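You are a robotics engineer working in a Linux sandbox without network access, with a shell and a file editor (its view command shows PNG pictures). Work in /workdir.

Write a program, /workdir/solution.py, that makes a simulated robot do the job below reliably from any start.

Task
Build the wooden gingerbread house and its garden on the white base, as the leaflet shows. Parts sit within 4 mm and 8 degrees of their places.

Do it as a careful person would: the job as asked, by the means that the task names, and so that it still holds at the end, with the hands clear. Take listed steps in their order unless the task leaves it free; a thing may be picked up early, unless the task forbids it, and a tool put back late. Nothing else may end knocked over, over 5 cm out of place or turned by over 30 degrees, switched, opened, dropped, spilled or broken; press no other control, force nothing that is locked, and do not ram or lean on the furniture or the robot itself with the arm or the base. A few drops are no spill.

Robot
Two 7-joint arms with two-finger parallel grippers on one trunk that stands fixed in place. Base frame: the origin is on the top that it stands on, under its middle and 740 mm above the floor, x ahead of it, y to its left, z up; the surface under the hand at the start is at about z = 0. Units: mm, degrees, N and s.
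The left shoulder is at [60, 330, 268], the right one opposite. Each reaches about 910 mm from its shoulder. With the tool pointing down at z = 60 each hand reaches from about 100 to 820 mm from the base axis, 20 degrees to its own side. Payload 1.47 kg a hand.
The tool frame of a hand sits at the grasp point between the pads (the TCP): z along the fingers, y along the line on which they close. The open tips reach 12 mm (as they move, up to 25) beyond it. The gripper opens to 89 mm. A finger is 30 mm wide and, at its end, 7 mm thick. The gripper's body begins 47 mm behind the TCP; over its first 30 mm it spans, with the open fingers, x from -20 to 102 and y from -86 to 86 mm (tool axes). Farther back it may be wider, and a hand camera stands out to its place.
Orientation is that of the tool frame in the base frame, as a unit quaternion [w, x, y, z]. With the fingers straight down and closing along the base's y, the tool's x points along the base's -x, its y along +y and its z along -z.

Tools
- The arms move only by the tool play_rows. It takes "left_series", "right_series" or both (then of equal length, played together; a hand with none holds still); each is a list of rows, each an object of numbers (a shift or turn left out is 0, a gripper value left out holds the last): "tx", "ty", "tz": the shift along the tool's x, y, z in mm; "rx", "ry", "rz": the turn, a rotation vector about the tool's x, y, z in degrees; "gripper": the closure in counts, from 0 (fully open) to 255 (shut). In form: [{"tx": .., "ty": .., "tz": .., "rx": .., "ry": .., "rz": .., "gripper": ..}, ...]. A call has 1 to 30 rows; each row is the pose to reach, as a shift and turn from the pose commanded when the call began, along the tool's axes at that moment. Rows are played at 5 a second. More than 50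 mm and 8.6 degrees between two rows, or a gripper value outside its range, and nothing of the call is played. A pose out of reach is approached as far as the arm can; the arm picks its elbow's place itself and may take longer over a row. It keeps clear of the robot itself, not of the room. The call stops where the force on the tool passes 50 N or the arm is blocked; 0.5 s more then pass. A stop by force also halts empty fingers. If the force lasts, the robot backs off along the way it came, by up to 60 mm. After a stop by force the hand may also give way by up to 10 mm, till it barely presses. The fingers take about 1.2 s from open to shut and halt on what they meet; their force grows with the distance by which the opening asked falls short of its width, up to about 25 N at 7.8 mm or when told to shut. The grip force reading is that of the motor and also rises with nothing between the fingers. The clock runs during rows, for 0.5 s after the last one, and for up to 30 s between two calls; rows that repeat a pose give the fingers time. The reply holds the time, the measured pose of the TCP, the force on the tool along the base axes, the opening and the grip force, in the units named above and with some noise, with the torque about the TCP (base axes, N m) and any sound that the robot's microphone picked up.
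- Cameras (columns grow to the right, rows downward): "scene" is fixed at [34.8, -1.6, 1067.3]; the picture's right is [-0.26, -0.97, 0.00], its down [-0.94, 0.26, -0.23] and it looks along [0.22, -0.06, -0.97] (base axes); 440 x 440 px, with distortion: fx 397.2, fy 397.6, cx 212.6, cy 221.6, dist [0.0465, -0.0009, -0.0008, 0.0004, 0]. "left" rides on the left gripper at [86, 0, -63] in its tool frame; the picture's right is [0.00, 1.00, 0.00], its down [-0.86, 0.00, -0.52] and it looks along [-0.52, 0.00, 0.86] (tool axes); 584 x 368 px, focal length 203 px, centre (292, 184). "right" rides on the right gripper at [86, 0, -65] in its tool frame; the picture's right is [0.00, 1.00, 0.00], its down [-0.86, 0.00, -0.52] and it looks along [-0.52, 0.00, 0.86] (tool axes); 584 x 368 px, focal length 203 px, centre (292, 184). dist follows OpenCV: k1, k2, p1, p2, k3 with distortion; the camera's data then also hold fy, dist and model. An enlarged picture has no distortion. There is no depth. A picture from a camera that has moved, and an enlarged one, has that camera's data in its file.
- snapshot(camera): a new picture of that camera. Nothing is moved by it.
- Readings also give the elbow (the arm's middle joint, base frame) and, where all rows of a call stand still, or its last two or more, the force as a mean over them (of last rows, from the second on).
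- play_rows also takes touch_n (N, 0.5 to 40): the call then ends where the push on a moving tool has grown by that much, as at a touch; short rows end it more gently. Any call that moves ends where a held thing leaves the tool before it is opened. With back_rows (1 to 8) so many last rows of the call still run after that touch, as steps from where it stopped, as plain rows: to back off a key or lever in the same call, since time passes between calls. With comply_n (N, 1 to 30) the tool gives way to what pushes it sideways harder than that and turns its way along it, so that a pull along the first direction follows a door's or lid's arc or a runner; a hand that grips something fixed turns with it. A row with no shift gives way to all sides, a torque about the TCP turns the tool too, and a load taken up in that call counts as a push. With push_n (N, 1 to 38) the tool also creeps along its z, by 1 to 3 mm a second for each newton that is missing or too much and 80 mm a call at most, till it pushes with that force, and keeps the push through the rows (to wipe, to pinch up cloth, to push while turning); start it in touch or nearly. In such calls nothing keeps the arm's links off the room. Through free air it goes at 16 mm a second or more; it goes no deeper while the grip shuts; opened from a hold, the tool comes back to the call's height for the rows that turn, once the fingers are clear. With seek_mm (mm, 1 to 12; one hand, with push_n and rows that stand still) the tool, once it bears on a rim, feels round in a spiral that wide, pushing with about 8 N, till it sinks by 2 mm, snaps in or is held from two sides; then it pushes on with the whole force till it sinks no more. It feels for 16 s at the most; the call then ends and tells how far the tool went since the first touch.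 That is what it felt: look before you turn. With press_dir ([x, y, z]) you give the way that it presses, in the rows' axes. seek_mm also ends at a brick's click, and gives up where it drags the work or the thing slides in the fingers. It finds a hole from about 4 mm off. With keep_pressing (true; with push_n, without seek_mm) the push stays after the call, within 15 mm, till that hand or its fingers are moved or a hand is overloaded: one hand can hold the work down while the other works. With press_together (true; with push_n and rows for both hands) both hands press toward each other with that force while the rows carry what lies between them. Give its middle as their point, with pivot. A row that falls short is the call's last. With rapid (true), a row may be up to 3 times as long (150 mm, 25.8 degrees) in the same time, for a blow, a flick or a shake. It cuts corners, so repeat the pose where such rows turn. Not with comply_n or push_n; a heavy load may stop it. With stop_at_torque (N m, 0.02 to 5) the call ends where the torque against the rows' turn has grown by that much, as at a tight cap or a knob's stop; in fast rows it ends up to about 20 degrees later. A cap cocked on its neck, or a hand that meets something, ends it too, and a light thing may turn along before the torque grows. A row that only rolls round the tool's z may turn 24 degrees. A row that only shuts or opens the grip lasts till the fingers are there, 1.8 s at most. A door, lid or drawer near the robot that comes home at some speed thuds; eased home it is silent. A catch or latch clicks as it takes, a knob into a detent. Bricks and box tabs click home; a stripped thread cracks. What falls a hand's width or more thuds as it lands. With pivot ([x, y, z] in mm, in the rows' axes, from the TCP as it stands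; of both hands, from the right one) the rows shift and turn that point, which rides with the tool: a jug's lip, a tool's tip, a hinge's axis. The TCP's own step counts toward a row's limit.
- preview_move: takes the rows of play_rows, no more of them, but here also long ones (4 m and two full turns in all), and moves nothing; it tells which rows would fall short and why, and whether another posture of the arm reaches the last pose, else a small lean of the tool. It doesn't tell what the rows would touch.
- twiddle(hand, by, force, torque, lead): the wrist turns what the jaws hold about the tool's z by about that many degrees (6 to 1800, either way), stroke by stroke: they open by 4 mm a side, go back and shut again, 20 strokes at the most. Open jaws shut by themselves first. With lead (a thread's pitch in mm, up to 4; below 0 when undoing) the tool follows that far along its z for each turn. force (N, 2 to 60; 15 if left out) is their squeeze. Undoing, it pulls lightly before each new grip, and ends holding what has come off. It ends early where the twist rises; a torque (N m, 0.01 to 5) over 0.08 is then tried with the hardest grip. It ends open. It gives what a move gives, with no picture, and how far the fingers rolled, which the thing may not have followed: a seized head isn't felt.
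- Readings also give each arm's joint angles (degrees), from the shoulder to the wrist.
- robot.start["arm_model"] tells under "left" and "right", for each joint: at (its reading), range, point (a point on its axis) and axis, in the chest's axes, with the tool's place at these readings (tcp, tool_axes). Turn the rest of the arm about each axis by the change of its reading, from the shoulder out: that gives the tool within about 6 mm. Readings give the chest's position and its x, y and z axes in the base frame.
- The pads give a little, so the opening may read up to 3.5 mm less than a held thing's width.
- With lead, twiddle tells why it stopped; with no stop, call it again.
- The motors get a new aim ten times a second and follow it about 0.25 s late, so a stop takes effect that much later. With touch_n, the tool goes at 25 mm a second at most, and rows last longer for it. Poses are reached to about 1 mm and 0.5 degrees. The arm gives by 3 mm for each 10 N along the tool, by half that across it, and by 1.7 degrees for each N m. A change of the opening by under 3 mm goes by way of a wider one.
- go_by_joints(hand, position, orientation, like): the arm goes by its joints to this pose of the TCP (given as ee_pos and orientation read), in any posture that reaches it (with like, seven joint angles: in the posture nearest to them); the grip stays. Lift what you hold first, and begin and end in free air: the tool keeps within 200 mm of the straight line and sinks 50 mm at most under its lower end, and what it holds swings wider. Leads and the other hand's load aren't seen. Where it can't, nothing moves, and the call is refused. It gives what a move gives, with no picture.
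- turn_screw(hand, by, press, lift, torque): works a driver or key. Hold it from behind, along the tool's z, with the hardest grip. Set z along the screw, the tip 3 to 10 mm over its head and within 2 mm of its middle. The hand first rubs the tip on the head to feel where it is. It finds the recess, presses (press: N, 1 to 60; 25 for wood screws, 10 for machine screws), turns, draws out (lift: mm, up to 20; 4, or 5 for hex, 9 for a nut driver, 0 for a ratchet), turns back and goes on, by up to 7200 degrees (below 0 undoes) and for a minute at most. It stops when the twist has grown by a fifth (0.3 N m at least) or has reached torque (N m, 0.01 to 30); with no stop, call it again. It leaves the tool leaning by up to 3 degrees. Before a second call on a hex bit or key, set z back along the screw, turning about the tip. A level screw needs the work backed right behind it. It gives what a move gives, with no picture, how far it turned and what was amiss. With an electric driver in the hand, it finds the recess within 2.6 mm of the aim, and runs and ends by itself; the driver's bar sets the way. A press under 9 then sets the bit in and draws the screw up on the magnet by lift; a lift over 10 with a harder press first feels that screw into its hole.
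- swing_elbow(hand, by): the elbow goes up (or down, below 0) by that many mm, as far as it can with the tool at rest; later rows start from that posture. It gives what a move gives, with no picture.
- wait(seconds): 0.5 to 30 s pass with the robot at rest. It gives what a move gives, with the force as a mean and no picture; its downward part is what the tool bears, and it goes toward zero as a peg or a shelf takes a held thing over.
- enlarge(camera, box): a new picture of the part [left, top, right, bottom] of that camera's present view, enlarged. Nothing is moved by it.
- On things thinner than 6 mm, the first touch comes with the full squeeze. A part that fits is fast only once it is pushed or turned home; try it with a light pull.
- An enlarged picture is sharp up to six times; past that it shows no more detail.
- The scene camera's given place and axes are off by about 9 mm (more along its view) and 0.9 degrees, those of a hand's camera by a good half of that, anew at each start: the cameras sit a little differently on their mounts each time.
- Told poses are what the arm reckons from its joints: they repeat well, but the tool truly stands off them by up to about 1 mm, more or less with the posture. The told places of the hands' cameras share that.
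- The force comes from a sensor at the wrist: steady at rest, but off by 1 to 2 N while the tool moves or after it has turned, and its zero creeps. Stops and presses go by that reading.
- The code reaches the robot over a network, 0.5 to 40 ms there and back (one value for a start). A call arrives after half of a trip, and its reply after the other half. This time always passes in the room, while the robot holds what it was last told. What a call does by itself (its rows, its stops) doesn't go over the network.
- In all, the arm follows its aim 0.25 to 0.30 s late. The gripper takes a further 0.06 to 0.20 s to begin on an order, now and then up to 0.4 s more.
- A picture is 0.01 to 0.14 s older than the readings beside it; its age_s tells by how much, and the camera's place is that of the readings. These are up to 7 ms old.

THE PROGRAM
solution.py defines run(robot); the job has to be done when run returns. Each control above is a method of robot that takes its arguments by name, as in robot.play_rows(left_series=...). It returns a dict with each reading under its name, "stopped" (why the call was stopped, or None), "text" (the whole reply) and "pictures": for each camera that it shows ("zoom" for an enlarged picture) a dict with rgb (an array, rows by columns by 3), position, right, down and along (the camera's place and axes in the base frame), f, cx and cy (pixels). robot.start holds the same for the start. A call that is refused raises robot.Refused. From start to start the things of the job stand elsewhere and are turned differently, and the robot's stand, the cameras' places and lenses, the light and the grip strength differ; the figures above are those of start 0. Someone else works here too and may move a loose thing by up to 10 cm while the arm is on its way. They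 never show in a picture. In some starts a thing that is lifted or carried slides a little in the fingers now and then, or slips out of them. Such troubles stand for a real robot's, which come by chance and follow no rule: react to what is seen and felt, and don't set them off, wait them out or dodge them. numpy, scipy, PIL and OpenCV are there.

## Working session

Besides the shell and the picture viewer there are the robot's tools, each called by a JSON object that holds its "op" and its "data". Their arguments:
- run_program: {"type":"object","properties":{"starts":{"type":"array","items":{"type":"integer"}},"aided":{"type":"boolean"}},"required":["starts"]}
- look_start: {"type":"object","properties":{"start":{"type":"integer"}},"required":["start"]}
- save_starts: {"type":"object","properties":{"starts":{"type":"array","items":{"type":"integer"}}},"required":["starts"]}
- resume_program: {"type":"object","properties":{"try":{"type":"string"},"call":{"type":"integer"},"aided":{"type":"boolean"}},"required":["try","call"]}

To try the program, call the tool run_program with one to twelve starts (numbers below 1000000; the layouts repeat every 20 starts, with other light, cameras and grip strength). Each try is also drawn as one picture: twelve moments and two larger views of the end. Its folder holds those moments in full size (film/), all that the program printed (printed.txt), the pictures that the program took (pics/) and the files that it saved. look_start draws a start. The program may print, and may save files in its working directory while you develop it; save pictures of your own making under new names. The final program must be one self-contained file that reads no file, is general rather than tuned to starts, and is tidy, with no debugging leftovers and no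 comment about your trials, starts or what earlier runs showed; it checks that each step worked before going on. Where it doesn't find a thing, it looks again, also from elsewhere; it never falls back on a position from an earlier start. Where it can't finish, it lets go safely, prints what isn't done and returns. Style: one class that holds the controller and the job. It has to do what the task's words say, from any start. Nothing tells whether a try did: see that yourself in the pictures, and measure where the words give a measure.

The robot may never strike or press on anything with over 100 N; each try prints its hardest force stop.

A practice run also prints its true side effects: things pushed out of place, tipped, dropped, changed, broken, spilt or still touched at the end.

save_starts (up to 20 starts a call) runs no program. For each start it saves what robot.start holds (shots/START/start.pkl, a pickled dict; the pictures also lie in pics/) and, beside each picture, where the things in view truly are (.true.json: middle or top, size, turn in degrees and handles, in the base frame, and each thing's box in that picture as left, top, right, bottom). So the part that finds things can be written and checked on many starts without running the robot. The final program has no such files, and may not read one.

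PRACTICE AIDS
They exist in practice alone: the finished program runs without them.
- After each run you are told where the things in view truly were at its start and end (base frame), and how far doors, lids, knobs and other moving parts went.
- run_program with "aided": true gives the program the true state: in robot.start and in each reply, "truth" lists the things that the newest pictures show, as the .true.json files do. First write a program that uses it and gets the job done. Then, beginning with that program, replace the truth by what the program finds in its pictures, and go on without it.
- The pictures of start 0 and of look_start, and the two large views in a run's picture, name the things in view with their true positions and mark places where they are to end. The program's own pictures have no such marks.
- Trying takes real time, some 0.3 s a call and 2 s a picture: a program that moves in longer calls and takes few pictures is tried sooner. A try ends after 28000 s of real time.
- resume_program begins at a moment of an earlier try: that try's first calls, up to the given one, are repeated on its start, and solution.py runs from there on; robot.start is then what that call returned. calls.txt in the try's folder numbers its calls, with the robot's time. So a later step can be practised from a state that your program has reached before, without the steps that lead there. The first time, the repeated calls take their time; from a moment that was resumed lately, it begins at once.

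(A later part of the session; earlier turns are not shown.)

View /workdir/runs/018_start11/film.png

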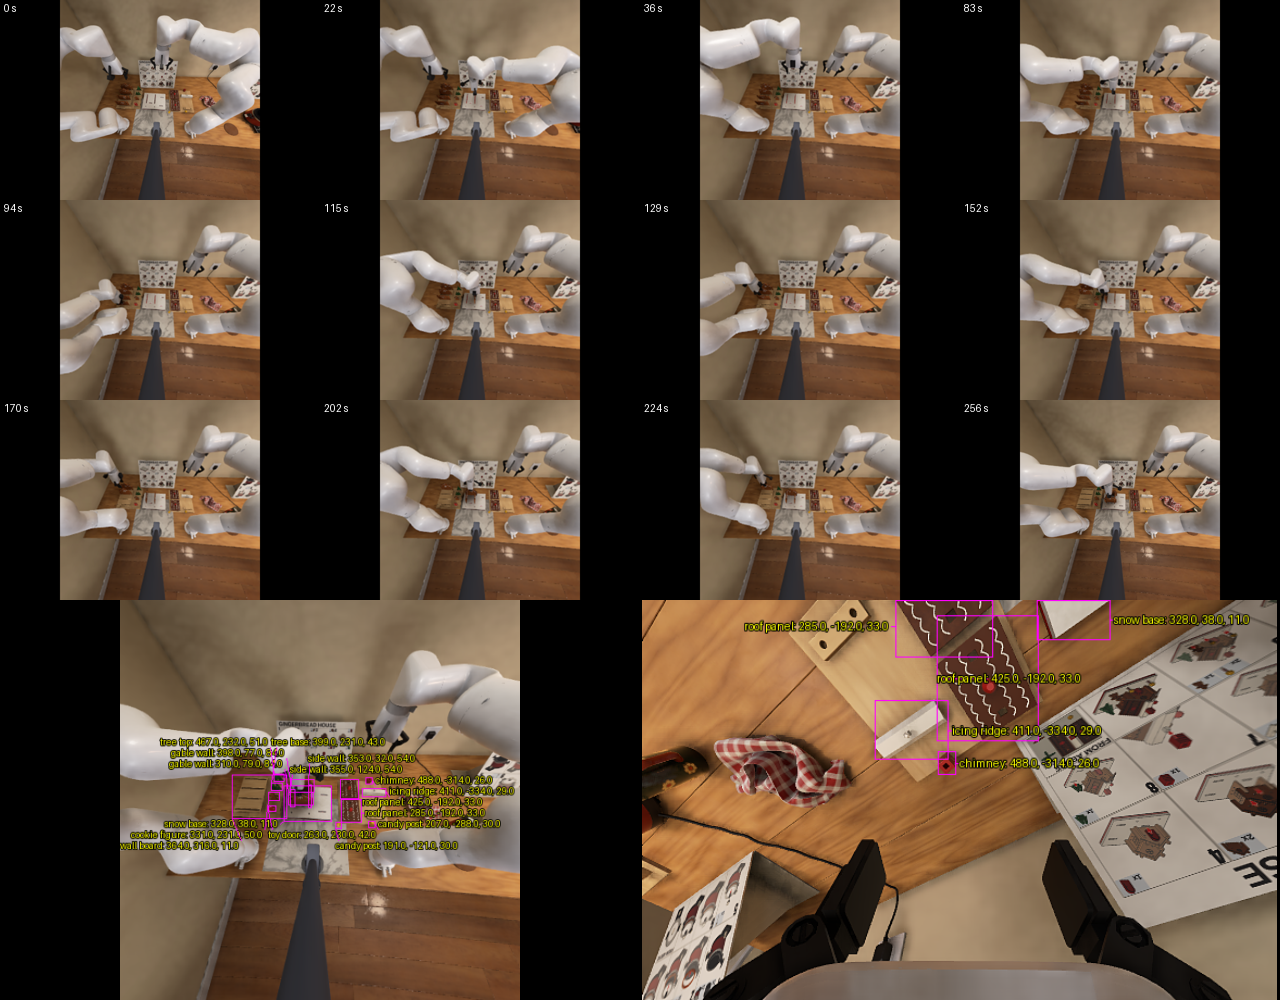

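```bash
cd /workdir; wc -l src/*.py tools/*; cat tools/build.sh
```

```text
   76 src/10_head.py
  225 src/20_shapes.py
  239 src/30_vision.py
  127 src/40_arm.py
   21 src/45_seats.py
  201 src/50_control.py
  115 src/60_find.py
   47 src/70_plan.py
  127 src/80_job.py
    2 src/90_run.py
    6 tools/build.sh
   34 tools/collect.py
   77 tools/dev.py
   45 tools/hooks.py
   72 tools/mini.py
   11 tools/mont.py
    5 tools/par.sh
   21 tools/rect.py
    6 tools/show.py
   17 tools/t_find.py
   17 tools/t_plan.py
   16 tools/tile.py
 1507 total
#!/bin/bash
# build.sh final | dev [state.pkl] [experiment.py]
cd /workdir
if [ "$1" = final ]; then cat src/*.py | grep -v '#dev$' > solution.py
else cat src/*.py tools/hooks.py $3 > solution.py; echo "RESUME='${2:+/workdir/$2}'" >> solution.py; fi
python3 -m py_compile solution.py
```

```bash
cd /workdir; cat src/10_head.py src/20_shapes.py
```

```text
"""Builds the wooden gingerbread house and its garden in the order of the leaflet.

Every part has a geometric model that is fitted to the edges in the hand cameras' pictures. A part is found, gripped,
measured again in the fingers, lined up with its place in one and the same picture, eased home by touch and checked.
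"""
import functools
import itertools
from types import SimpleNamespace

import cv2
import numpy as np
from scipy.optimize import least_squares
from scipy.spatial import ConvexHull, cKDTree
from scipy.spatial.transform import Rotation


# ---------------------------------------------------------------- poses (4 x 4 matrices; mm and degrees)

def shift(x=0.0, y=0.0, z=0.0):
    pose = np.eye(4)
    pose[:3, 3] = x, y, z
    return pose


def spin(rotation_vector):
    pose = np.eye(4)
    pose[:3, :3] = cv2.Rodrigues(np.radians(np.asarray(rotation_vector, float)))[0]
    return pose


def turn(axis, degrees):
    return spin(np.eye(3)["xyz".index(axis)] * degrees)


def inverse(pose):
    back = np.eye(4)
    back[:3, :3] = pose[:3, :3].T
    back[:3, 3] = -pose[:3, 3] @ pose[:3, :3]
    return back


def carry(pose, points):
    return np.asarray(points, float) @ pose[:3, :3].T + pose[:3, 3]


def rotation_vector(pose):
    return Rotation.from_matrix(pose[:3, :3]).as_rotvec(degrees=True)


def angle_between(a, b):
    return float(np.degrees(np.arccos(np.clip((np.sum(a[:3, :3] * b[:3, :3]) - 1) / 2, -1, 1))))


def length(vectors):
    return np.linalg.norm(vectors, axis=-1)


def unit(vectors):
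    vectors = np.asarray(vectors, float)
    return vectors / np.maximum(length(vectors), 1e-9)[..., None]


def nudge(step):
    """The pose for six numbers: a shift and a rotation vector."""
    return shift(*step[:3]) @ spin(step[3:])


def steps(pose):
    return np.r_[pose[:3, 3], rotation_vector(pose)]


def flat(pose):
    """The pose laid flat on the table."""
    return shift(*pose[:2, 3]) @ turn("z", np.degrees(np.arctan2(pose[1, 0], pose[0, 0])))


# ---------------------------------------------------------------- shapes

WHITE, GINGER, CHOCOLATE, RED, GREEN, YELLOW, WOOD = range(7)
# For each paint after white balance: its hue, the tolerance of that, and its least and most saturation.
PAINTS = np.array([(0, 400, -1, .24), (23, 5, .58, 2), (15, 7, .33, .7), (3, 8, .48, 2), (112, 32, .28, 2),
                   (44, 6, .62, 2), (35, 6, .27, .56)], np.float32)
SMOOTH, CONVEX, CONCAVE, ICING = range(4)


def outline_of(half):
    """A symmetric outline from its right half, listed upward."""
    half = [tuple(point) for point in half]
    return half + [(-x, y) for x, y in half[::-1] if abs(x) > 1e-6]


def arc(x, y, radius, start=0.0, end=345.0, count=24):
    angles = np.radians(np.linspace(start, end, count))
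    return list(zip(x + radius * np.cos(angles), y + radius * np.sin(angles)))


def rectangle(x, y, width, depth):
    return [(x + a * width / 2, y + b * depth / 2) for a, b in ((-1, -1), (1, -1), (1, 1), (-1, 1))]


def at_height(loop, z):
    return np.c_[np.array(loop, float), np.full(len(loop), z)]


def scatter(loops, normal, spacing, random):
    """Points strewn over a flat face that is bounded by these loops."""
    axes = np.array([unit(loops[0][1] - loops[0][0]), unit(np.cross(normal, loops[0][1] - loops[0][0]))])
    flat = [((loop - loops[0][0]) @ axes.T).astype(np.float32) for loop in loops]
    low, high = flat[0].min(0), flat[0].max(0)
    points = random.uniform(low, high, (int(np.prod(high - low) / spacing ** 2 + random.random()), 2))
    inside = [sum(cv2.pointPolygonTest(loop, tuple(point), False) > 0 for loop in flat) == 1 for point in points]
    return loops[0][0] + points[np.array(inside, bool)] @ axes


def solid(tubes, paints, spacing):
    """A shape from tubes of rings (the outside, then any holes), with one paint for each band between two rings.

    It consists of points along the edges, of points on the skin, and of signed triangles that tell what it hides.
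    """
    faces = [([rings[0][::-1] for rings in tubes], paints[0]), ([rings[-1] for rings in tubes], paints[-1])]
    for rings in tubes:
        for lower, upper, paint in zip(rings, rings[1:], paints):
            faces += [([np.array([lower[i - 1], lower[i], upper[i], upper[i - 1]])], paint) for i in range(len(lower))]
    edges, skin, triangles, met = [], [], [], {}
    random = np.random.default_rng(0)
    for loops, paint in faces:
        normal = unit(np.cross(loops[0], np.roll(loops[0], -1, 0)).sum(0))
        skin += [(point, normal, paint) for point in scatter(loops, normal, 1.3 * spacing, random)]
        for loop in loops:
            triangles += [((loop[0], a, b), normal) for a, b in zip(loop[1:], loop[2:])]
            for a, b in zip(loop, np.roll(loop, -1, 0)):
                met[tuple(a), tuple(b)] = normal, paint
                if (tuple(b), tuple(a)) not in met:
                    continue
                other, other_paint = met[tuple(b), tuple(a)]
                convex = np.cross(normal, other) @ (b - a) > 1e-6
                sharp = normal @ other < .9 or paint != other_paint
                if convex or sharp:
                    count = int(max(length(b - a) / spacing, min(length(b - a) / 2, 4), 1))
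                    edges += [(a + (b - a) * (k + .5) / count, unit(b - a), (normal, other), (paint, other_paint),
                               (CONVEX if convex else CONCAVE) if sharp else SMOOTH) for k in range(count)]
    names = ("edge", "along", "sides", "side_paints", "sort", "skin", "outward", "paint", "triangles", "facing")
    return dict(zip(names, map(np.array, [*zip(*edges), *zip(*skin), *zip(*triangles)])))


def prism(loop, low, high, paint, holes=(), spacing=3.0):
    loops = [loop] + [hole[::-1] for hole in holes]
    return solid([[at_height(each, low), at_height(each, high)] for each in loops], [paint], spacing)


def lathe(profile, paints):
    return solid([[at_height(arc(0, 0, radius), z) for radius, z in profile]], paints, 2.0)


def icing(line, z):
    """A piped white line, as its two borders."""
    points = at_height(line, z)
    samples = [(a + (b - a) * (k + .5) / count, unit(b - a) * way) for a, b in zip(points, points[1:])
               for count in [int(max(length(b - a) / 4, 1))] for k in range(count) for way in (1, -1)]
    edge, along = map(np.array, zip(*samples))
    return dict(edge=edge, along=along, sides=np.tile([0., 0, 1], (len(edge), 2, 1)),
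                side_paints=np.full((len(edge), 2), WHITE), sort=np.full(len(edge), ICING))


def joined(*shapes):
    return {key: np.concatenate([shape[key] for shape in shapes if key in shape]) for key in shapes[0]}


def moved(shape, pose):
    return {key: carry(pose, value) if key in ("edge", "skin", "triangles") else
            value @ pose[:3, :3].T if value.dtype.kind == "f" else value for key, value in shape.items()}


def cookie(half, paint, lines=()):
    """An upright plate, 8 mm thick along y, with the same icing on both faces."""
    piping = [moved(icing(line, 4.3), turn("y", angle)) for line in lines for angle in (0, 180)]
    return moved(joined(prism(outline_of(half), -4, 4, paint), *piping), turn("x", 90))


def scallops(reach, count, level, depth):
    along = np.linspace(0, count, 4 * count + 1)
    return np.c_[reach * (2 * along / count - 1), level + depth * abs(np.sin(np.pi * along))]


def snow():
    """The top layer of the base."""
    slots = [rectangle(-86, 25, 8.6, 124.7), rectangle(6, 25, 8.6, 124.7), rectangle(-40, -31.5, 34.8, 8.6),
             rectangle(86, 50, 40.8, 8.6), rectangle(78, -58, 40.8, 8.6), arc(-88, -74, 4.3), arc(8, -74, 4.3)]
    return prism(rectangle(0, 0, 250, 200), 10, 22, WHITE, slots, 5)


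def make_shapes():
    """The kit and its surroundings. Each origin lies under the middle of the thing; z is up."""
    board = prism(rectangle(0, 0, 260, 280), 0, 10, WOOD, spacing=7)
    return {
        "base": joined(snow(), prism(rectangle(0, 0, 250, 200), 0, 10, RED, spacing=14)),
        "rack": joined(board, prism(rectangle(-52, 0, 144, 228), 10, 22, WOOD, spacing=7),
                       prism(rectangle(85, 0, 78, 228), 10, 22, WOOD, spacing=7)),
        "tray": joined(board, prism(rectangle(65, -100, 90, 26), 10, 22, WOOD, spacing=4),
                       *[prism(rectangle(x, y, 8, 50), 10, 20, WOOD, spacing=4) for x in (-98, -38) for y in (-70, 70)]),
        "leaflet": moved(prism(rectangle(0, 148, 420, 296), -2, 0, WHITE, spacing=7), turn("x", 63)),
        "side wall": cookie([(62, 0), (62, 87.8), (50.6, 87.8), (48.6, 83.8), (48.6, 46.1), (39.4, 46.1), (39.4, 83.8),
                             (37.4, 87.8)], GINGER,
                            [rectangle(0, 52.8, 32, 30) + [(-16, 37.8)], [(-15, 52.8), (15, 52.8)], [(0, 39), (0, 67)],
                             scallops(34, 4, 80.8, -5)]),
        "gable wall": cookie([(39.4, 0), (41.4, 4), (41.4, 35), (50.6, 35), (50.6, 4), (52.6, 0), (65, 0), (65, 70),
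                              (43.05, 88.42), (48.6, 95.1), (49.6, 101.2), (45, 105.05), (39.15, 103.05), (33.55, 96.39),
                              (0, 124.54)], GINGER,
                             [[(-58.4, 67.2), (0, 116.2), (58.4, 67.2)], arc(0, 78.1, 13, 0, 360, 17),
                              [(-12, 78.1), (12, 78.1)], [(0, 66), (0, 90)]]),
        "door": cookie([(17, 0)] + arc(0, 46, 17, 0, 90, 7), RED,
                       [[(13.7, 15.7)] + arc(0, 46, 13.7, 0, 180, 9) + [(-13.7, 15.7)]]),
        "figure": cookie([(20, 0), (20, 15), (18.5, 15.2), (18.2, 21), (11.3, 37.3), (11.3, 43.5)]
                         + arc(20.8, 49.75, 6.25, -90, 90, 9) + [(9.3, 56)] + arc(0, 68.5, 12, -55, 90, 9), GINGER,
                         [[(x, 46), (x, 54)] for x in (-20.1, 20.1)]),
        "tree base": cookie([(20, 0), (20, 12.3), (32, 12.3), (12.4, 66), (6.6, 66), (4.6, 62), (4.6, 37.8)], GREEN),
        "tree top": cookie([(4.6, 26.7), (4.6, 4), (6.6, 0), (31.9, 0), (2, 82)], GREEN),
        "roof panel": joined(prism(rectangle(0, 0, 98, 128), 0, 6, CHOCOLATE,
                                   [rectangle(0, y, 13.4, 10.3) for y in (-44, 44)]),
                             lathe([(9.8, 6), (9.1, 19.5), (5.3, 25)], [RED, RED]),
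                             *[icing(scallops(58, 7, x * way, 6 * way)[:, ::-1], 6.3) for x in (12, 34.3) for way in (1, -1)]),
        "ridge": joined(moved(prism(outline_of([(0, 15.1), (18, 0), (18, 10.9), (11, 21.6)]), -62, 62, WHITE),
                              turn("x", 90)), prism(rectangle(0, 0, 8.1, 8.1), 21.6, 36, WHITE)),
        "chimney": prism(rectangle(0, 0, 22, 22), 0, 32, RED, [rectangle(0, 0, 9.3, 9.3)], 2),
        "candy post": lathe([(2.9, 0), (4, 1.3), (4, 15), (4, 19), (4, 23), (4, 27), (4, 31), (4, 35), (4, 39.6),
                             (7.1, 39.6), (10.9, 44.5), (10.9, 52.5), (8.2, 57.6), (5.5, 60)],
                            [WHITE, WHITE, RED, WHITE, RED, WHITE, RED, WHITE] + [YELLOW] * 5),
    }


def thinned(points, cell):
    return points[np.unique(np.round(points / cell), axis=0, return_index=True)[1]]


SHAPES = make_shapes()
CLOUDS = {kind: thinned(np.vstack([shape["edge"], shape["skin"]]), 4) for kind, shape in SHAPES.items()}
HULLS = {kind: thinned(corners[ConvexHull(corners).vertices], 3) for kind, shape in SHAPES.items()
         for corners in [shape["triangles"].reshape(-1, 3)]}
MIDDLES = {kind: (hull.min(0) + hull.max(0)) / 2 for kind, hull in HULLS.items()}
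FURNITURE = ("base", "rack", "tray", "leaflet")
PLATES = ("side wall", "gable wall", "door", "figure", "tree base", "tree top")

# The leaflet's steps in order: each part and its pose on the base.
HOUSE = shift(-40, 25, 0)
STEPS = ([("side wall", HOUSE @ shift(x, 0, 10) @ turn("z", 90)) for x in (46, -46)]
         + [("gable wall", HOUSE @ shift(0, y, 22)) for y in (44, -44)]
         + [("door", shift(-40, -31.5, 10))]
         + [("roof panel", HOUSE @ turn("z", angle) @ shift(z=146.54) @ turn("y", 40) @ shift(50)) for angle in (180, 0)]
         + [("ridge", HOUSE @ shift(z=139.3)), ("chimney", HOUSE @ shift(z=160.9)), ("tree base", shift(86, 50, 10)),
            ("tree top", shift(86, 50, 22) @ turn("z", 90))]
         + [("candy post", shift(x, -74, 10)) for x in (-88, 8)] + [("figure", shift(78, -58, 10))])
RACK = ([(kind, shift(-52, 68 * row - 102, 10)) for row, kind in enumerate(["side wall"] * 2 + ["gable wall"] * 2)]
        + [(kind, shift(85, 68 * row - 102, 10)) for row, kind in enumerate(PLATES[2:])])




def below(shape, height):
    """A shape without its edge and skin points above this height."""
    low = {"edge": ("edge", "along", "sides", "side_paints", "sort"), "skin": ("skin", "outward", "paint")}
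    return dict(shape, **{key: shape[key][shape[points][:, 2] < height] for points, keys in low.items() for key in keys})


# What a thing is first recognised by.
LOOKS = dict(SHAPES, base=snow(), tray=prism(rectangle(0, 0, 260, 280), 0, 10, WOOD, spacing=7), leaflet=below(SHAPES["leaflet"], 30),
             rack=joined(SHAPES["rack"], *[moved(SHAPES[kind], pose) for kind, pose in RACK]))


def overlap(thing, other):
    """The share of one placed thing that lies within the box round another."""
    local = carry(inverse(other.pose) @ thing.pose, CLOUDS[thing.kind])
    return np.mean((abs(local - MIDDLES[other.kind]) < np.ptp(HULLS[other.kind], axis=0) / 2 + 1).all(1))


def resting(kind, tilt):
    """The pose of a thing that rests on the table at the origin, tipped over by this angle."""
    pose = turn("x", tilt) @ shift(z=-MIDDLES[kind][2])
    return shift(z=-carry(pose, HULLS[kind])[:, 2].min()) @ pose


RESTS = {kind: [resting(kind, tilt) for tilt in {"chimney": (0, 90), "candy post": (0, 81)}.get(kind, [90 * (kind in PLATES)])]
         for kind in SHAPES}
SYMMETRIES = {kind: [turn("z", angle) for angle in range(0, 360, 360 if kind in FURNITURE else 180)] for kind in SHAPES}
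SYMMETRIES["candy post"] = [turn("z", angle) for angle in range(0, 360, 30)]
SYMMETRIES["chimney"] = [turn("z", angle) @ flip for flip in (np.eye(4), shift(z=32) @ turn("x", 180)) for angle in range(0, 360, 90)]


def nearest_twin(kind, pose, like):
    """Of the poses in which a thing looks the same, the one that is turned most like another."""
    if kind == "candy post":
        relative = inverse(pose) @ like
        return pose @ turn("z", np.degrees(np.arctan2(relative[1, 0] - relative[0, 1], relative[0, 0] + relative[1, 1])))
    return min((pose @ twin for twin in SYMMETRIES[kind]), key=lambda each: angle_between(each, like))


def misfit(kind, pose, goal):
    """How far a thing is from a goal, in mm and in degrees."""
    pose = nearest_twin(kind, pose, goal)
    return np.array([length(carry(pose, MIDDLES[kind]) - carry(goal, MIDDLES[kind])), angle_between(pose, goal)])
```

```bash
cd /workdir; cat src/30_vision.py src/40_arm.py
```

```text
# ---------------------------------------------------------------- vision

TABLE = (0, 660)  # how far ahead things are looked for


def camera_pose(picture):
    pose = shift(*picture["position"])
    pose[:3, :3] = Rotation.from_matrix(np.array([picture["right"], picture["down"], picture["along"]]).T).as_matrix()
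    return pose


def project(view, points):
    """Pixel coordinates and depths of points in a view."""
    local = carry(inverse(view.pose), points)
    return view.centre + view.focal * local[..., :2] / np.maximum(local[..., 2:], 1), local[..., 2]


def pixels_at(image, places):
    if not places.size:
        return np.zeros(places.shape[:-1] + (3,), np.float32)
    places = places.astype(np.float32)
    sampled = cv2.remap(image, places.reshape(len(places), -1, 2), None, cv2.INTER_LINEAR, borderMode=cv2.BORDER_REPLICATE)
    return sampled.reshape(places.shape[:-1] + (3,))


def likeness(colours, paints):
    """How well (0 to 1) colours agree with paints."""
    if not colours.size:
        return np.zeros(colours.shape[:-1])
    hsv = cv2.cvtColor(np.ascontiguousarray(colours, np.float32).reshape(1, -1, 3), cv2.COLOR_RGB2HSV)
    hue, saturation, value = np.moveaxis(hsv.reshape(colours.shape), -1, 0)
    middle, tolerance, least, most = np.moveaxis(PAINTS[paints], -1, 0)
    off = abs((hue - middle + 180) % 360 - 180) - tolerance
    return (np.clip(1 - off / 5, 0, 1) * np.clip(1 - np.maximum(least - saturation, saturation - most) / .12, 0, 1)
            * np.clip(value / np.where(least < 0, 45, 10) - .6, 0, 1))


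def hidden_by(shapes, eye, points):
    """Which points these shapes hide from an eye."""
    triangles, facing = (np.concatenate([shape[key] for shape in shapes]) for key in ("triangles", "facing"))
    spans, rays = triangles - eye, points - eye - .8 * unit(points - eye) + 1e-3
    middle, centres = unit(unit(rays).sum(0)), spans.mean(1)
    girth = length(spans - centres[:, None]).max(1) / length(centres)
    apart = np.arccos(np.clip(unit(centres) @ middle, -1, 1)) - np.arccos(np.clip((unit(rays) @ middle).min(initial=1), -1, 1))
    spans = spans[(np.sum(centres * facing, 1) < -1e-3) & ((girth >= 1) | (apart < np.arcsin(np.minimum(girth, 1))))]
    volume = np.linalg.det(spans)
    spans, volume = spans[abs(volume) > 1e-2], volume[abs(volume) > 1e-2]
    shares = rays.astype(np.float32) @ np.linalg.inv(spans).T.astype(np.float32)
    crossed = (shares[0] >= 0) & (shares[1] >= 0) & (shares[2] >= 0) & (shares[0] + shares[1] + shares[2] > 1)
    return crossed @ -np.sign(volume).astype(np.float32) > .5


def in_sight(view, points, shapes):
    """Which points lie in the picture and aren't hidden by the robot or by these shapes."""
    places, depth = project(view, points)
    seen = (depth > 25) & (places > 3).all(1) & (places < view.size - 4).all(1)
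    if not seen.any():
        return seen
    eye = view.pose[:3, 3]
    ahead = unit(points[seen] - eye) @ (view.balls[:, :3] - eye).T
    behind_arm = ((ahead > 0) & (ahead < length(points[seen] - eye)[:, None])
                  & (length(view.balls[:, :3] - eye) ** 2 - ahead ** 2 < view.balls[:, 3] ** 2)).any(1)
    seen[seen] = ~behind_arm & ~hidden_by([view.robot, *shapes], eye, points[seen])
    return seen


def edges_toward(shape, toward):
    """The edge points that show from these directions, and which of their two faces look that way."""
    front = np.einsum("nsk,nk->ns", shape["sides"], np.broadcast_to(toward, shape["edge"].shape)) > 0
    steep = np.sum(shape["sides"][:, 0] * unit(toward), -1) > .25
    shown = np.choose(shape["sort"], [front[:, 0] != front[:, 1], front.any(1), front.all(1), steep])
    return np.flatnonzero(shown), front


def edges_in(view, shape, others, about):
    """The visible edge points of a placed shape: pixels, outward normals, and their motion for a nudge about a pose."""
    index, front = edges_toward(shape, view.pose[:3, 3] - shape["edge"])
    index = index[in_sight(view, shape["edge"][index], [shape, *others])]
    points, front, side = shape["edge"][index], front[index], np.where(front[index, 0], 0, 1)
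    places, depth = project(view, points)
    tangent = project(view, points + shape["along"][index] * (.1 - .2 * side)[:, None])[0] - places
    normal = unit(tangent[:, ::-1] * [-1, 1])
    scale = view.focal / depth
    lever = np.c_[normal, -np.sum(normal * (places - view.centre), 1) / view.focal] * scale[:, None]
    lever = lever @ view.pose[:3, :3].T @ about[:3, :3]
    piped = shape["sort"][index] == ICING
    return SimpleNamespace(
        places=places + normal * (piped * np.maximum(.85 * scale, 1.1))[:, None], normal=normal, scale=scale, piped=piped,
        motion=np.c_[lever, np.radians(np.cross(carry(inverse(about), points), lever))], rim=~front.all(1),
        weight=np.minimum(length(tangent) / (.06 * scale), 1), inner=shape["side_paints"][index, side],
        outer=shape["side_paints"][index, 1 - side])


def edge_candidates(view, edges, reach, count=6):
    """For each edge point, the offsets along its normal of the likeliest edges in the picture, and their quality."""
    offsets = np.arange(-reach - 3, reach + 4)
    line = edges.places[:, None] + edges.normal[:, None] * offsets[:, None]
    beside = edges.normal[:, None, ::-1] * [-1, 1]
    one, other = pixels_at(view.image, line + beside), pixels_at(view.image, line - beside)
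    colours = (one + other) / 2 * view.balance
    change = colours[:, 2:] - colours[:, :-2]
    steepness = length(change)
    before, here, after = steepness[:, 1:-3], steepness[:, 2:-2], steepness[:, 3:-1]
    contrast = (here - .7 * length(one - other)[:, 3:-3]) / (length(colours[:, 3:-3]) + 40)
    inside, outside = likeness(colours[:, 1:-5], edges.inner[:, None]), likeness(colours[:, 5:-1], edges.outer[:, None])
    agreement = np.where(edges.rim[:, None], (.25 + .75 * inside) * (1 - .25 * outside), .15 + .55 * inside * outside)
    agreement = np.where(edges.piped[:, None], np.clip(-change[:, 2:-2, 2] / 18, 0, 1), agreement)
    quality = agreement * contrast ** 2 / (contrast ** 2 + .04 ** 2) * ((here > before) & (here >= after) & (contrast > .012))
    exact = offsets[3:-3] + (after - before) / np.maximum(2 * (2 * here - before - after), 1e-6)
    best = np.argsort(-quality * (1 - .2 * abs(offsets[3:-3]) / reach), 1)[:, :count]
    return np.take_along_axis(np.clip(exact, -999, 999), best, 1), np.take_along_axis(quality, best, 1)


def fit_shape(shape, pose, views, others, spread, about, starts=24):
    """Fits a shape to the views' edges. The pose is known within `spread` (six numbers, in the frame `about`).

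    Returns the pose, the share of the outline and skin that the pictures confirm, and the doubt that remains.
    """
    spread, total = np.asarray(spread, float), np.zeros(6)
    result = SimpleNamespace(pose=pose, score=0.0, outline=0.0, skin=0.0, points=0, doubt=np.diag(spread ** 2))
    random = np.random.default_rng(0)
    for share, tries in ((1, starts), (.35, starts // 3), (.08, 0)):
        placed, rows = moved(shape, result.pose), []
        for view in views:
            edges = edges_in(view, placed, others, about)
            if len(edges.places) > 3:
                reach = int(np.clip(2 * share * np.percentile(length(edges.motion * spread), 90), 4, 80))
                rows.append((edges.motion, edges.scale, edges.weight, edges.rim | edges.piped,
                             *edge_candidates(view, edges, reach)))
        if not rows:
            return result
        motion, scale, weight, bold, offsets, quality = (np.concatenate(part).astype(np.float32) for part in zip(*rows))
        sharpest = np.hypot(.55, .13 * scale)
        trust = weight / (3 * sharpest) ** 2
        products = (motion[:, :, None] * motion[:, None]).reshape(-1, 36)
        leverage = trust * (products @ np.linalg.inv((trust @ products).reshape(6, 6) + np.diag(spread ** -2.0)).ravel())
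        vote = weight * np.sqrt(np.minimum(leverage / (leverage.mean() + 1e-12), 16)) + 1e-9
        guesses = np.vstack([np.zeros(6), random.normal(size=(tries, 6)) * spread * share * .8])
        for blur in (.4, .28, .2, .14, .1, .06, .03, 0, 0, 0):
            width = np.hypot(sharpest, blur * share * length(motion * spread)).astype(np.float32)
            miss = (offsets - (guesses.astype(np.float32) @ motion.T)[..., None]) / width[:, None]
            match = quality * np.exp(-.5 * np.minimum(miss ** 2, 60))
            target, match = offsets[np.arange(len(offsets)), match.argmax(2)], match.max(2)
            normal = ((match * trust) @ products).reshape(-1, 6, 6) + np.diag(spread ** -2.0)
            pull = (match * trust * target) @ motion - total / spread ** 2
            guesses = np.linalg.solve(normal, pull[..., None])[..., 0]
        best = np.argmax(np.sqrt(match) @ vote / vote.sum() - .004 * np.sum(((guesses + total) / spread) ** 2, 1))
        total = total + guesses[best]
        result.pose = about @ nudge(guesses[best]) @ inverse(about) @ result.pose
        about = about @ nudge(guesses[best])
    result.outline = float(np.average(np.minimum(match[best] / .5, 1), weights=vote * (.25 + bold)))
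    result.skin = skin_agreement(moved(shape, result.pose), views, others)
    result.score = result.outline * (.4 + .6 * min(result.skin / .8, 1))
    result.points, result.doubt = len(weight), np.linalg.inv(normal[best])
    return result


def skin_agreement(shape, views, others):
    """How well the visible skin of a placed shape has its paint's colour."""
    values = [np.ones(1) / 2]
    for view in views:
        index = np.flatnonzero(np.sum(unit(view.pose[:3, 3] - shape["skin"]) * shape["outward"], 1) > .2)
        index = index[::len(index) // 300 + 1]
        index = index[in_sight(view, shape["skin"][index], [shape, *others])]
        colours = pixels_at(view.image, project(view, shape["skin"][index])[0]) * view.balance
        values.append(likeness(colours, shape["paint"][index]))
    return float(np.concatenate(values).mean())


def white_balance(image):
    pale = image[(image.min(2) > .72 * image.max(2)) & (image.min(2) > 90) & (image.max(2) < 250)]
    return np.median(pale[:, 1:2] / pale, 0) if len(pale) else np.ones(3, np.float32)


def some(items, count):
    return items[np.unique(np.linspace(0, len(items) - 1, count).astype(int))] if len(items) else items


def marks_of(shape, cell):
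    """What tells a shape from above: points of each paint, and pairs of points astride its borders, side by side."""
    up, radius = np.array([.013, .007, 1]), length(shape["edge"][:, :2]).max()
    top = shape["outward"][:, 2] > -.1
    top[top] = ~hidden_by([shape], up * 9000, shape["skin"][top] + shape["outward"][top])
    patches = {paint: some(shape["skin"][top & (shape["paint"] == paint)], 16) for paint in np.unique(shape["paint"][top])
               if radius > 40 or np.mean(shape["paint"][top] == paint) > .4}
    index, front = edges_toward(shape, up)
    index = index[~front[index].all(1) & (abs(shape["along"][index, 2]) < .92)]
    index = index[~hidden_by([shape], up * 9000, shape["edge"][index])]
    outward = unit(np.cross(shape["along"][index], up)) * np.where(front[index, :1], cell, -cell) * 1.2
    group = np.round(np.arctan2(outward[:, 1], outward[:, 0]) * 2 / np.pi) % 4
    groups = [some(np.flatnonzero(group == each), 8 + int(radius / 10)) for each in np.unique(group)]
    return patches, [[shape["edge"][index[each]] + way * outward[each] for way in (-1, 1)] for each in groups]


def search(view, shape, taken, yaws):
    """The likeliest places of a shape on the table, as (score, pose), apart from the hulls that are taken."""
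    eye, radius = view.pose[:3, 3], length(shape["edge"][:, :2]).max()
    cell = np.clip(radius / 34, 2.4, 6)
    lens = np.c_[np.eye(3, 2) * view.focal, np.r_[view.centre + 1.5, 1]] @ view.pose[:3, :3].T
    image, free = np.pad(view.image * view.balance, [(1, 1), (1, 1), (0, 0)], "edge"), np.pad(np.ones(view.size[::-1]), 1)
    for places, depth in (project(view, hull) for hull in taken):
        if (depth > 25).any():
            cv2.fillConvexPoly(free, cv2.convexHull((places[depth > 25] + 1.5).astype(np.int32)), 0)

    def look_up(picture, rays, offsets):
        x, y, depth = rays.T[:, None] + (lens @ turned @ offsets.T).astype(np.float32)[..., None]
        return picture[np.clip(y / depth, 0, view.size[1] + 1).astype(int), np.clip(x / depth, 0, view.size[0] + 1).astype(int)]

    def painted(rays, paint_map, points):
        return np.minimum(look_up(paint_map, rays, points).mean(0) * (2 if radius > 170 else 1), 1)

    def bordered(rays, inner, outer):
        inside = look_up(image, rays, inner)
        change = (inside - look_up(image, rays, outer)) / (inside.sum(2, keepdims=True) + 70)
        return np.sqrt(.05 + length((change / (length(change)[..., None] + .05)).mean(0)))

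    patches, borders = marks_of(shape, cell)
    tests = sorted([(painted, cv2.dilate(likeness(image, paint), None) * free, points) for paint, points in patches.items()],
                   key=lambda test: test[1].mean()) + [(bordered, *pairs) for pairs in borders]
    spots = np.mgrid[TABLE[0]:TABLE[1]:cell, eye[1] - eye[2]:eye[1] + eye[2]:cell, 4:5].reshape(3, -1).T
    all_rays, best, best_yaw = ((spots - eye) @ lens.T).astype(np.float32), np.zeros(len(spots)), np.zeros(len(spots))
    for yaw in np.arange(*yaws, np.degrees(2 * cell / radius)):
        turned = turn("z", yaw)[:3, :3]
        alive = np.flatnonzero(painted(all_rays, tests[0][1], some(tests[0][2], 3)) > .4)
        score = np.ones(len(alive))
        for test, *details in tests:
            score = score * test(all_rays[alive], *details)
            kept = score >= max(.6 * score.max(initial=0), .01)
            alive, score = alive[kept], score[kept]
        best_yaw[alive[score > best[alive]]] = yaw
        best[alive] = np.maximum(best[alive], score)
    found = []
    while len(found) < 5 and best.max() > .02:
        first = best.argmax()
        found.append((best[first], shift(*spots[first]) @ turn("z", best_yaw[first])))
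        best[length(spots - spots[first]) < max(radius / 3, 14)] = 0
    return found


# ---------------------------------------------------------------- the robot's geometry

HANDS = ("left", "right")
OTHER = {"left": "right", "right": "left"}
MIRROR = {"left": np.array([1., -1, 1]), "right": np.ones(3)}  # the left arm mirrors the right one
SHOULDER = np.array([60., -330, 268])
UPPER_ARM, FOREARM, WRIST = np.array([52.5, 0, 293]), np.array([77.5, 0, -342.5]), np.array([76., 0, -247])
DOWN = turn("x", 180)  # fingers down, camera ahead
# Balls that cover an arm: the joint that they follow, their middle from there, their radius.
BALLS = np.array([(0, 0, 0, -240, 66), (0, 0, 0, -160, 55), (0, 0, 0, -80, 55), (0, 0, 0, 0, 58), (1, 0, 75, 0, 58),
                  (1, 0, 75, 90, 56), (1, 0, 25, 150, 55), (2, 10, -10, 220, 55), (3, 0, 0, 0, 56), (3, 0, -70, 0, 56),
                  (3, 50, -65, -50, 55), (3, 77, -20, -105, 52), (3, 77, 0, -170, 50), (4, 0, -10, 115, 46),
                  (4, 0, -45, 60, 45), (4, 0, -50, 0, 50), (5, 10, 0, 0, 50), (5, 76, 0, 10, 50), (5, 76, 0, -55, 44),
                  (6, 0, 0, -120, 58), (6, 0, 40, -65, 45), (6, 0, -40, -65, 45), (6, 88, 0, -82, 30),
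                  (6, 0, 30, -8, 32), (6, 0, -30, -8, 32)], float)
RADII, ON_TOOL = BALLS[:, 4], BALLS[:, 0] == 6
MAST = np.array([(20, 0, 50, 70), (20, 0, 120, 70)] + [(0, 0, z, 42) for z in range(180, 800, 50)], float)
PAD_HALF_WIDTH = 16.0


def turns(axis, angles):
    """Rotation matrices about y or z for an array of angles in radians."""
    a, b = (2, 0) if axis == "y" else (0, 1)
    matrices = np.tile(np.eye(3), (len(angles), 1, 1))
    matrices[:, a, a] = matrices[:, b, b] = np.cos(angles)
    matrices[:, b, a] = np.sin(angles)
    matrices[:, a, b] = -matrices[:, b, a]
    return matrices


def arm_at(hand, postures):
    """The tool's poses and the middles of the arm's balls for rows of joint angles."""
    angles = np.radians((np.atleast_2d(postures) - [0, 0, 0, 180, 0, 0, 0]) * [1, 1, 1, 1, -1, 1, -1])
    axes, origin, balls = np.eye(3), np.tile(SHOULDER, (len(angles), 1)), []
    for joint, axis in enumerate("zyzyzyz"):
        axes = axes @ turns(axis, angles[:, joint]) @ (DOWN[:3, :3] if joint == 6 else np.eye(3))
        balls.append(origin[:, None] + BALLS[BALLS[:, 0] == joint, 1:4] @ axes.transpose(0, 2, 1))
        origin = origin + axes @ {2: UPPER_ARM, 3: FOREARM, 5: WRIST}.get(joint, np.zeros(3))
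    poses = np.tile(np.eye(4), (len(angles), 1, 1))
    poses[:, :3, :3], poses[:, :3, 3] = axes * np.outer(MIRROR[hand], MIRROR[hand]), origin * MIRROR[hand]
    return poses, np.concatenate(balls, 1) * MIRROR[hand]


def postures_for(hand, pose, step=2.0):
    """Rows of joint angles that put the tool at this pose, for a sweep of the last joint."""
    def pitch(vectors):
        return np.arctan2(vectors[..., 0], vectors[..., 2])

    last = np.radians(np.arange(-174, 175, step))
    axes = pose[:3, :3] * np.outer(MIRROR[hand], MIRROR[hand]) @ DOWN[:3, :3] @ turns("z", last)
    wrist = pose[:3, 3] * MIRROR[hand] - SHOULDER - axes @ WRIST
    bend = (length(wrist) ** 2 - UPPER_ARM @ UPPER_ARM - FOREARM @ FOREARM) / (2 * length(UPPER_ARM) * length(FOREARM))
    elbow = pitch(UPPER_ARM) - pitch(FOREARM) + np.arccos(np.clip(bend, -1, 1))
    in_forearm, in_hand = turns("y", -elbow) @ UPPER_ARM + FOREARM, np.einsum("nij,ni->nj", axes, wrist)
    reached = (abs(bend) < 1) & (abs(in_hand[:, 1]) < abs(in_forearm[:, 0]))
    twist = np.arcsin(np.clip(in_hand[:, 1] / in_forearm[:, 0], -1, 1))
    found = []
    for roll in (twist, np.pi - twist):
        nod = pitch(np.einsum("nij,nj->ni", turns("z", roll), in_forearm)) - pitch(in_hand)
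        upper = axes @ turns("y", -nod) @ turns("z", roll) @ turns("y", -elbow)
        for way in (1, -1):
            found.append(np.c_[np.arctan2(way * upper[:, 1, 2], way * upper[:, 0, 2]),
                               way * np.arccos(np.clip(upper[:, 2, 2], -1, 1)),
                               np.arctan2(way * upper[:, 2, 1], -way * upper[:, 2, 0]), elbow, roll, nod, last][reached])
    return (np.degrees(np.vstack(found)) + 180) % 360 - 180 + [0, 0, 0, 180, 0, 0, 0]


def gap_between(balls, radii, others, other_radii):
    """The least gap between each row of balls and other balls."""
    return (length(balls[..., :, None, :] - others[..., None, :, :]) - radii[:, None] - other_radii).min((-1, -2))


def tip_reach(opening):
    """How far the finger tips stand beyond the TCP; they swing on 55 mm links."""
    return float(np.sqrt(55 ** 2 - (opening / 2 - 8.9) ** 2) - 29.4)


@functools.lru_cache
def gripper_boxes(opening):
    """Boxes (middle, half size) that cover the hand, in the tool's frame: the pads first, the camera last."""
    half, tip = opening / 2, tip_reach(opening)
    finger = [(-PAD_HALF_WIDTH, PAD_HALF_WIDTH, half, half + 7, tip - 39, tip),
              (-8.5, 8.5, half + 7, half + 13.5, tip - 40, tip - 9), (-14, 14, half + 1, half + 17, tip - 52, tip - 39),
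              (-14, 14, min(half + 4, 26), half + 20, -47, tip - 52), (-10, 10, half + 15, half + 30, -60, tip - 47),
              (-9, 9, half + 30, 54 + .75 * half, -85, tip - 56)]
    limits = [(x0, x1, *sorted((way * y0, way * y1)), z0, z1) for x0, x1, y0, y1, z0, z1 in finger for way in (1, -1)]
    limits += [(-26, 26, -53, 53, -80, -45), (-38, 38, -53, 53, -210, -80), (-57, -30, -18, 18, -122, -75),
               (30, 90, -9, 9, -130, -85), (70, 110, -21, 21, -102, -52)]
    limits = np.array(limits, float).reshape(-1, 3, 2)
    return limits.mean(2), (limits[..., 1] - limits[..., 0]) / 2


CORNERS = np.array(list(itertools.product((-1, 1), repeat=3)), float)
CUBE = prism(rectangle(0, 0, 2, 2), -1, 1, WHITE, spacing=.5)


def gripper_gap(pose, opening, points):
    """The least gap between the hand at this pose and these points or the table. All but the pads get a margin."""
    middles, halves = gripper_boxes(opening)
    halves = halves + 2 * (np.arange(len(halves)) > 1)[:, None]
    gap = carry(pose, middles[:, None] + halves[:, None] * CORNERS)[..., 2].min()
    local = carry(inverse(pose), points)
    local = local[((local > (middles - halves).min(0) - 10) & (local < (middles + halves).max(0) + 10)).all(1)]
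    return float((abs(local[:, None] - middles) - halves).max(2).min(initial=min(gap, 10)))


# How each part is held: the height of the point between the pads, how far the tips may pass it, the width there,
# the directions in which the fingers may close, and the greatest tilt of the tool.
GRIPS = {"side wall": (74, 12, 8, [0], 30), "gable wall": (106, 12, 8, [0], 30), "door": (38, 9, 34, [90], 45),
         "figure": (67, 12, 8, [0], 30), "tree base": (54, 12, 8, [0], 30), "tree top": (68, 10.5, 8, [0], 30),
         "roof panel": (13, 4.6, 19.2, range(0, 180, 30), 30), "ridge": (6, 3.6, 36, [90], 45),
         "chimney": (19, 11, 22, [0], 60), "candy post": (48.5, 10, 21.7, [0], 60)}


def grasps_of(kind):
    """Ways to hold a part: for each direction of the tool, a list of (cost, the tool's pose on the part), the best first."""
    height, depth, width, headings, steepest = GRIPS[kind]
    directions = []
    for heading, tilt in itertools.product(headings, range(-steepest, steepest + 1, 15)):
        options = [(1.5 * abs(tilt) + 2 * abs(aside) + 4 * (depth - inset), shift(z=height) @ turn("z", heading)
                    @ turn("y", tilt) @ DOWN @ shift(aside, 0, inset - tip_reach(width)))
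                   for aside in (0, 6, -6, 10, -10) for inset in (depth, depth * .55, depth - 3.2) if inset > 0]
        options = [each for each in options if gripper_gap(shift(z=500) @ each[1], width + 8, CLOUDS[kind] + (0, 0, 500)) > 1.2]
        directions += [sorted(options, key=lambda option: option[0])] * bool(options)
    return sorted(directions, key=lambda options: options[0][0])
```

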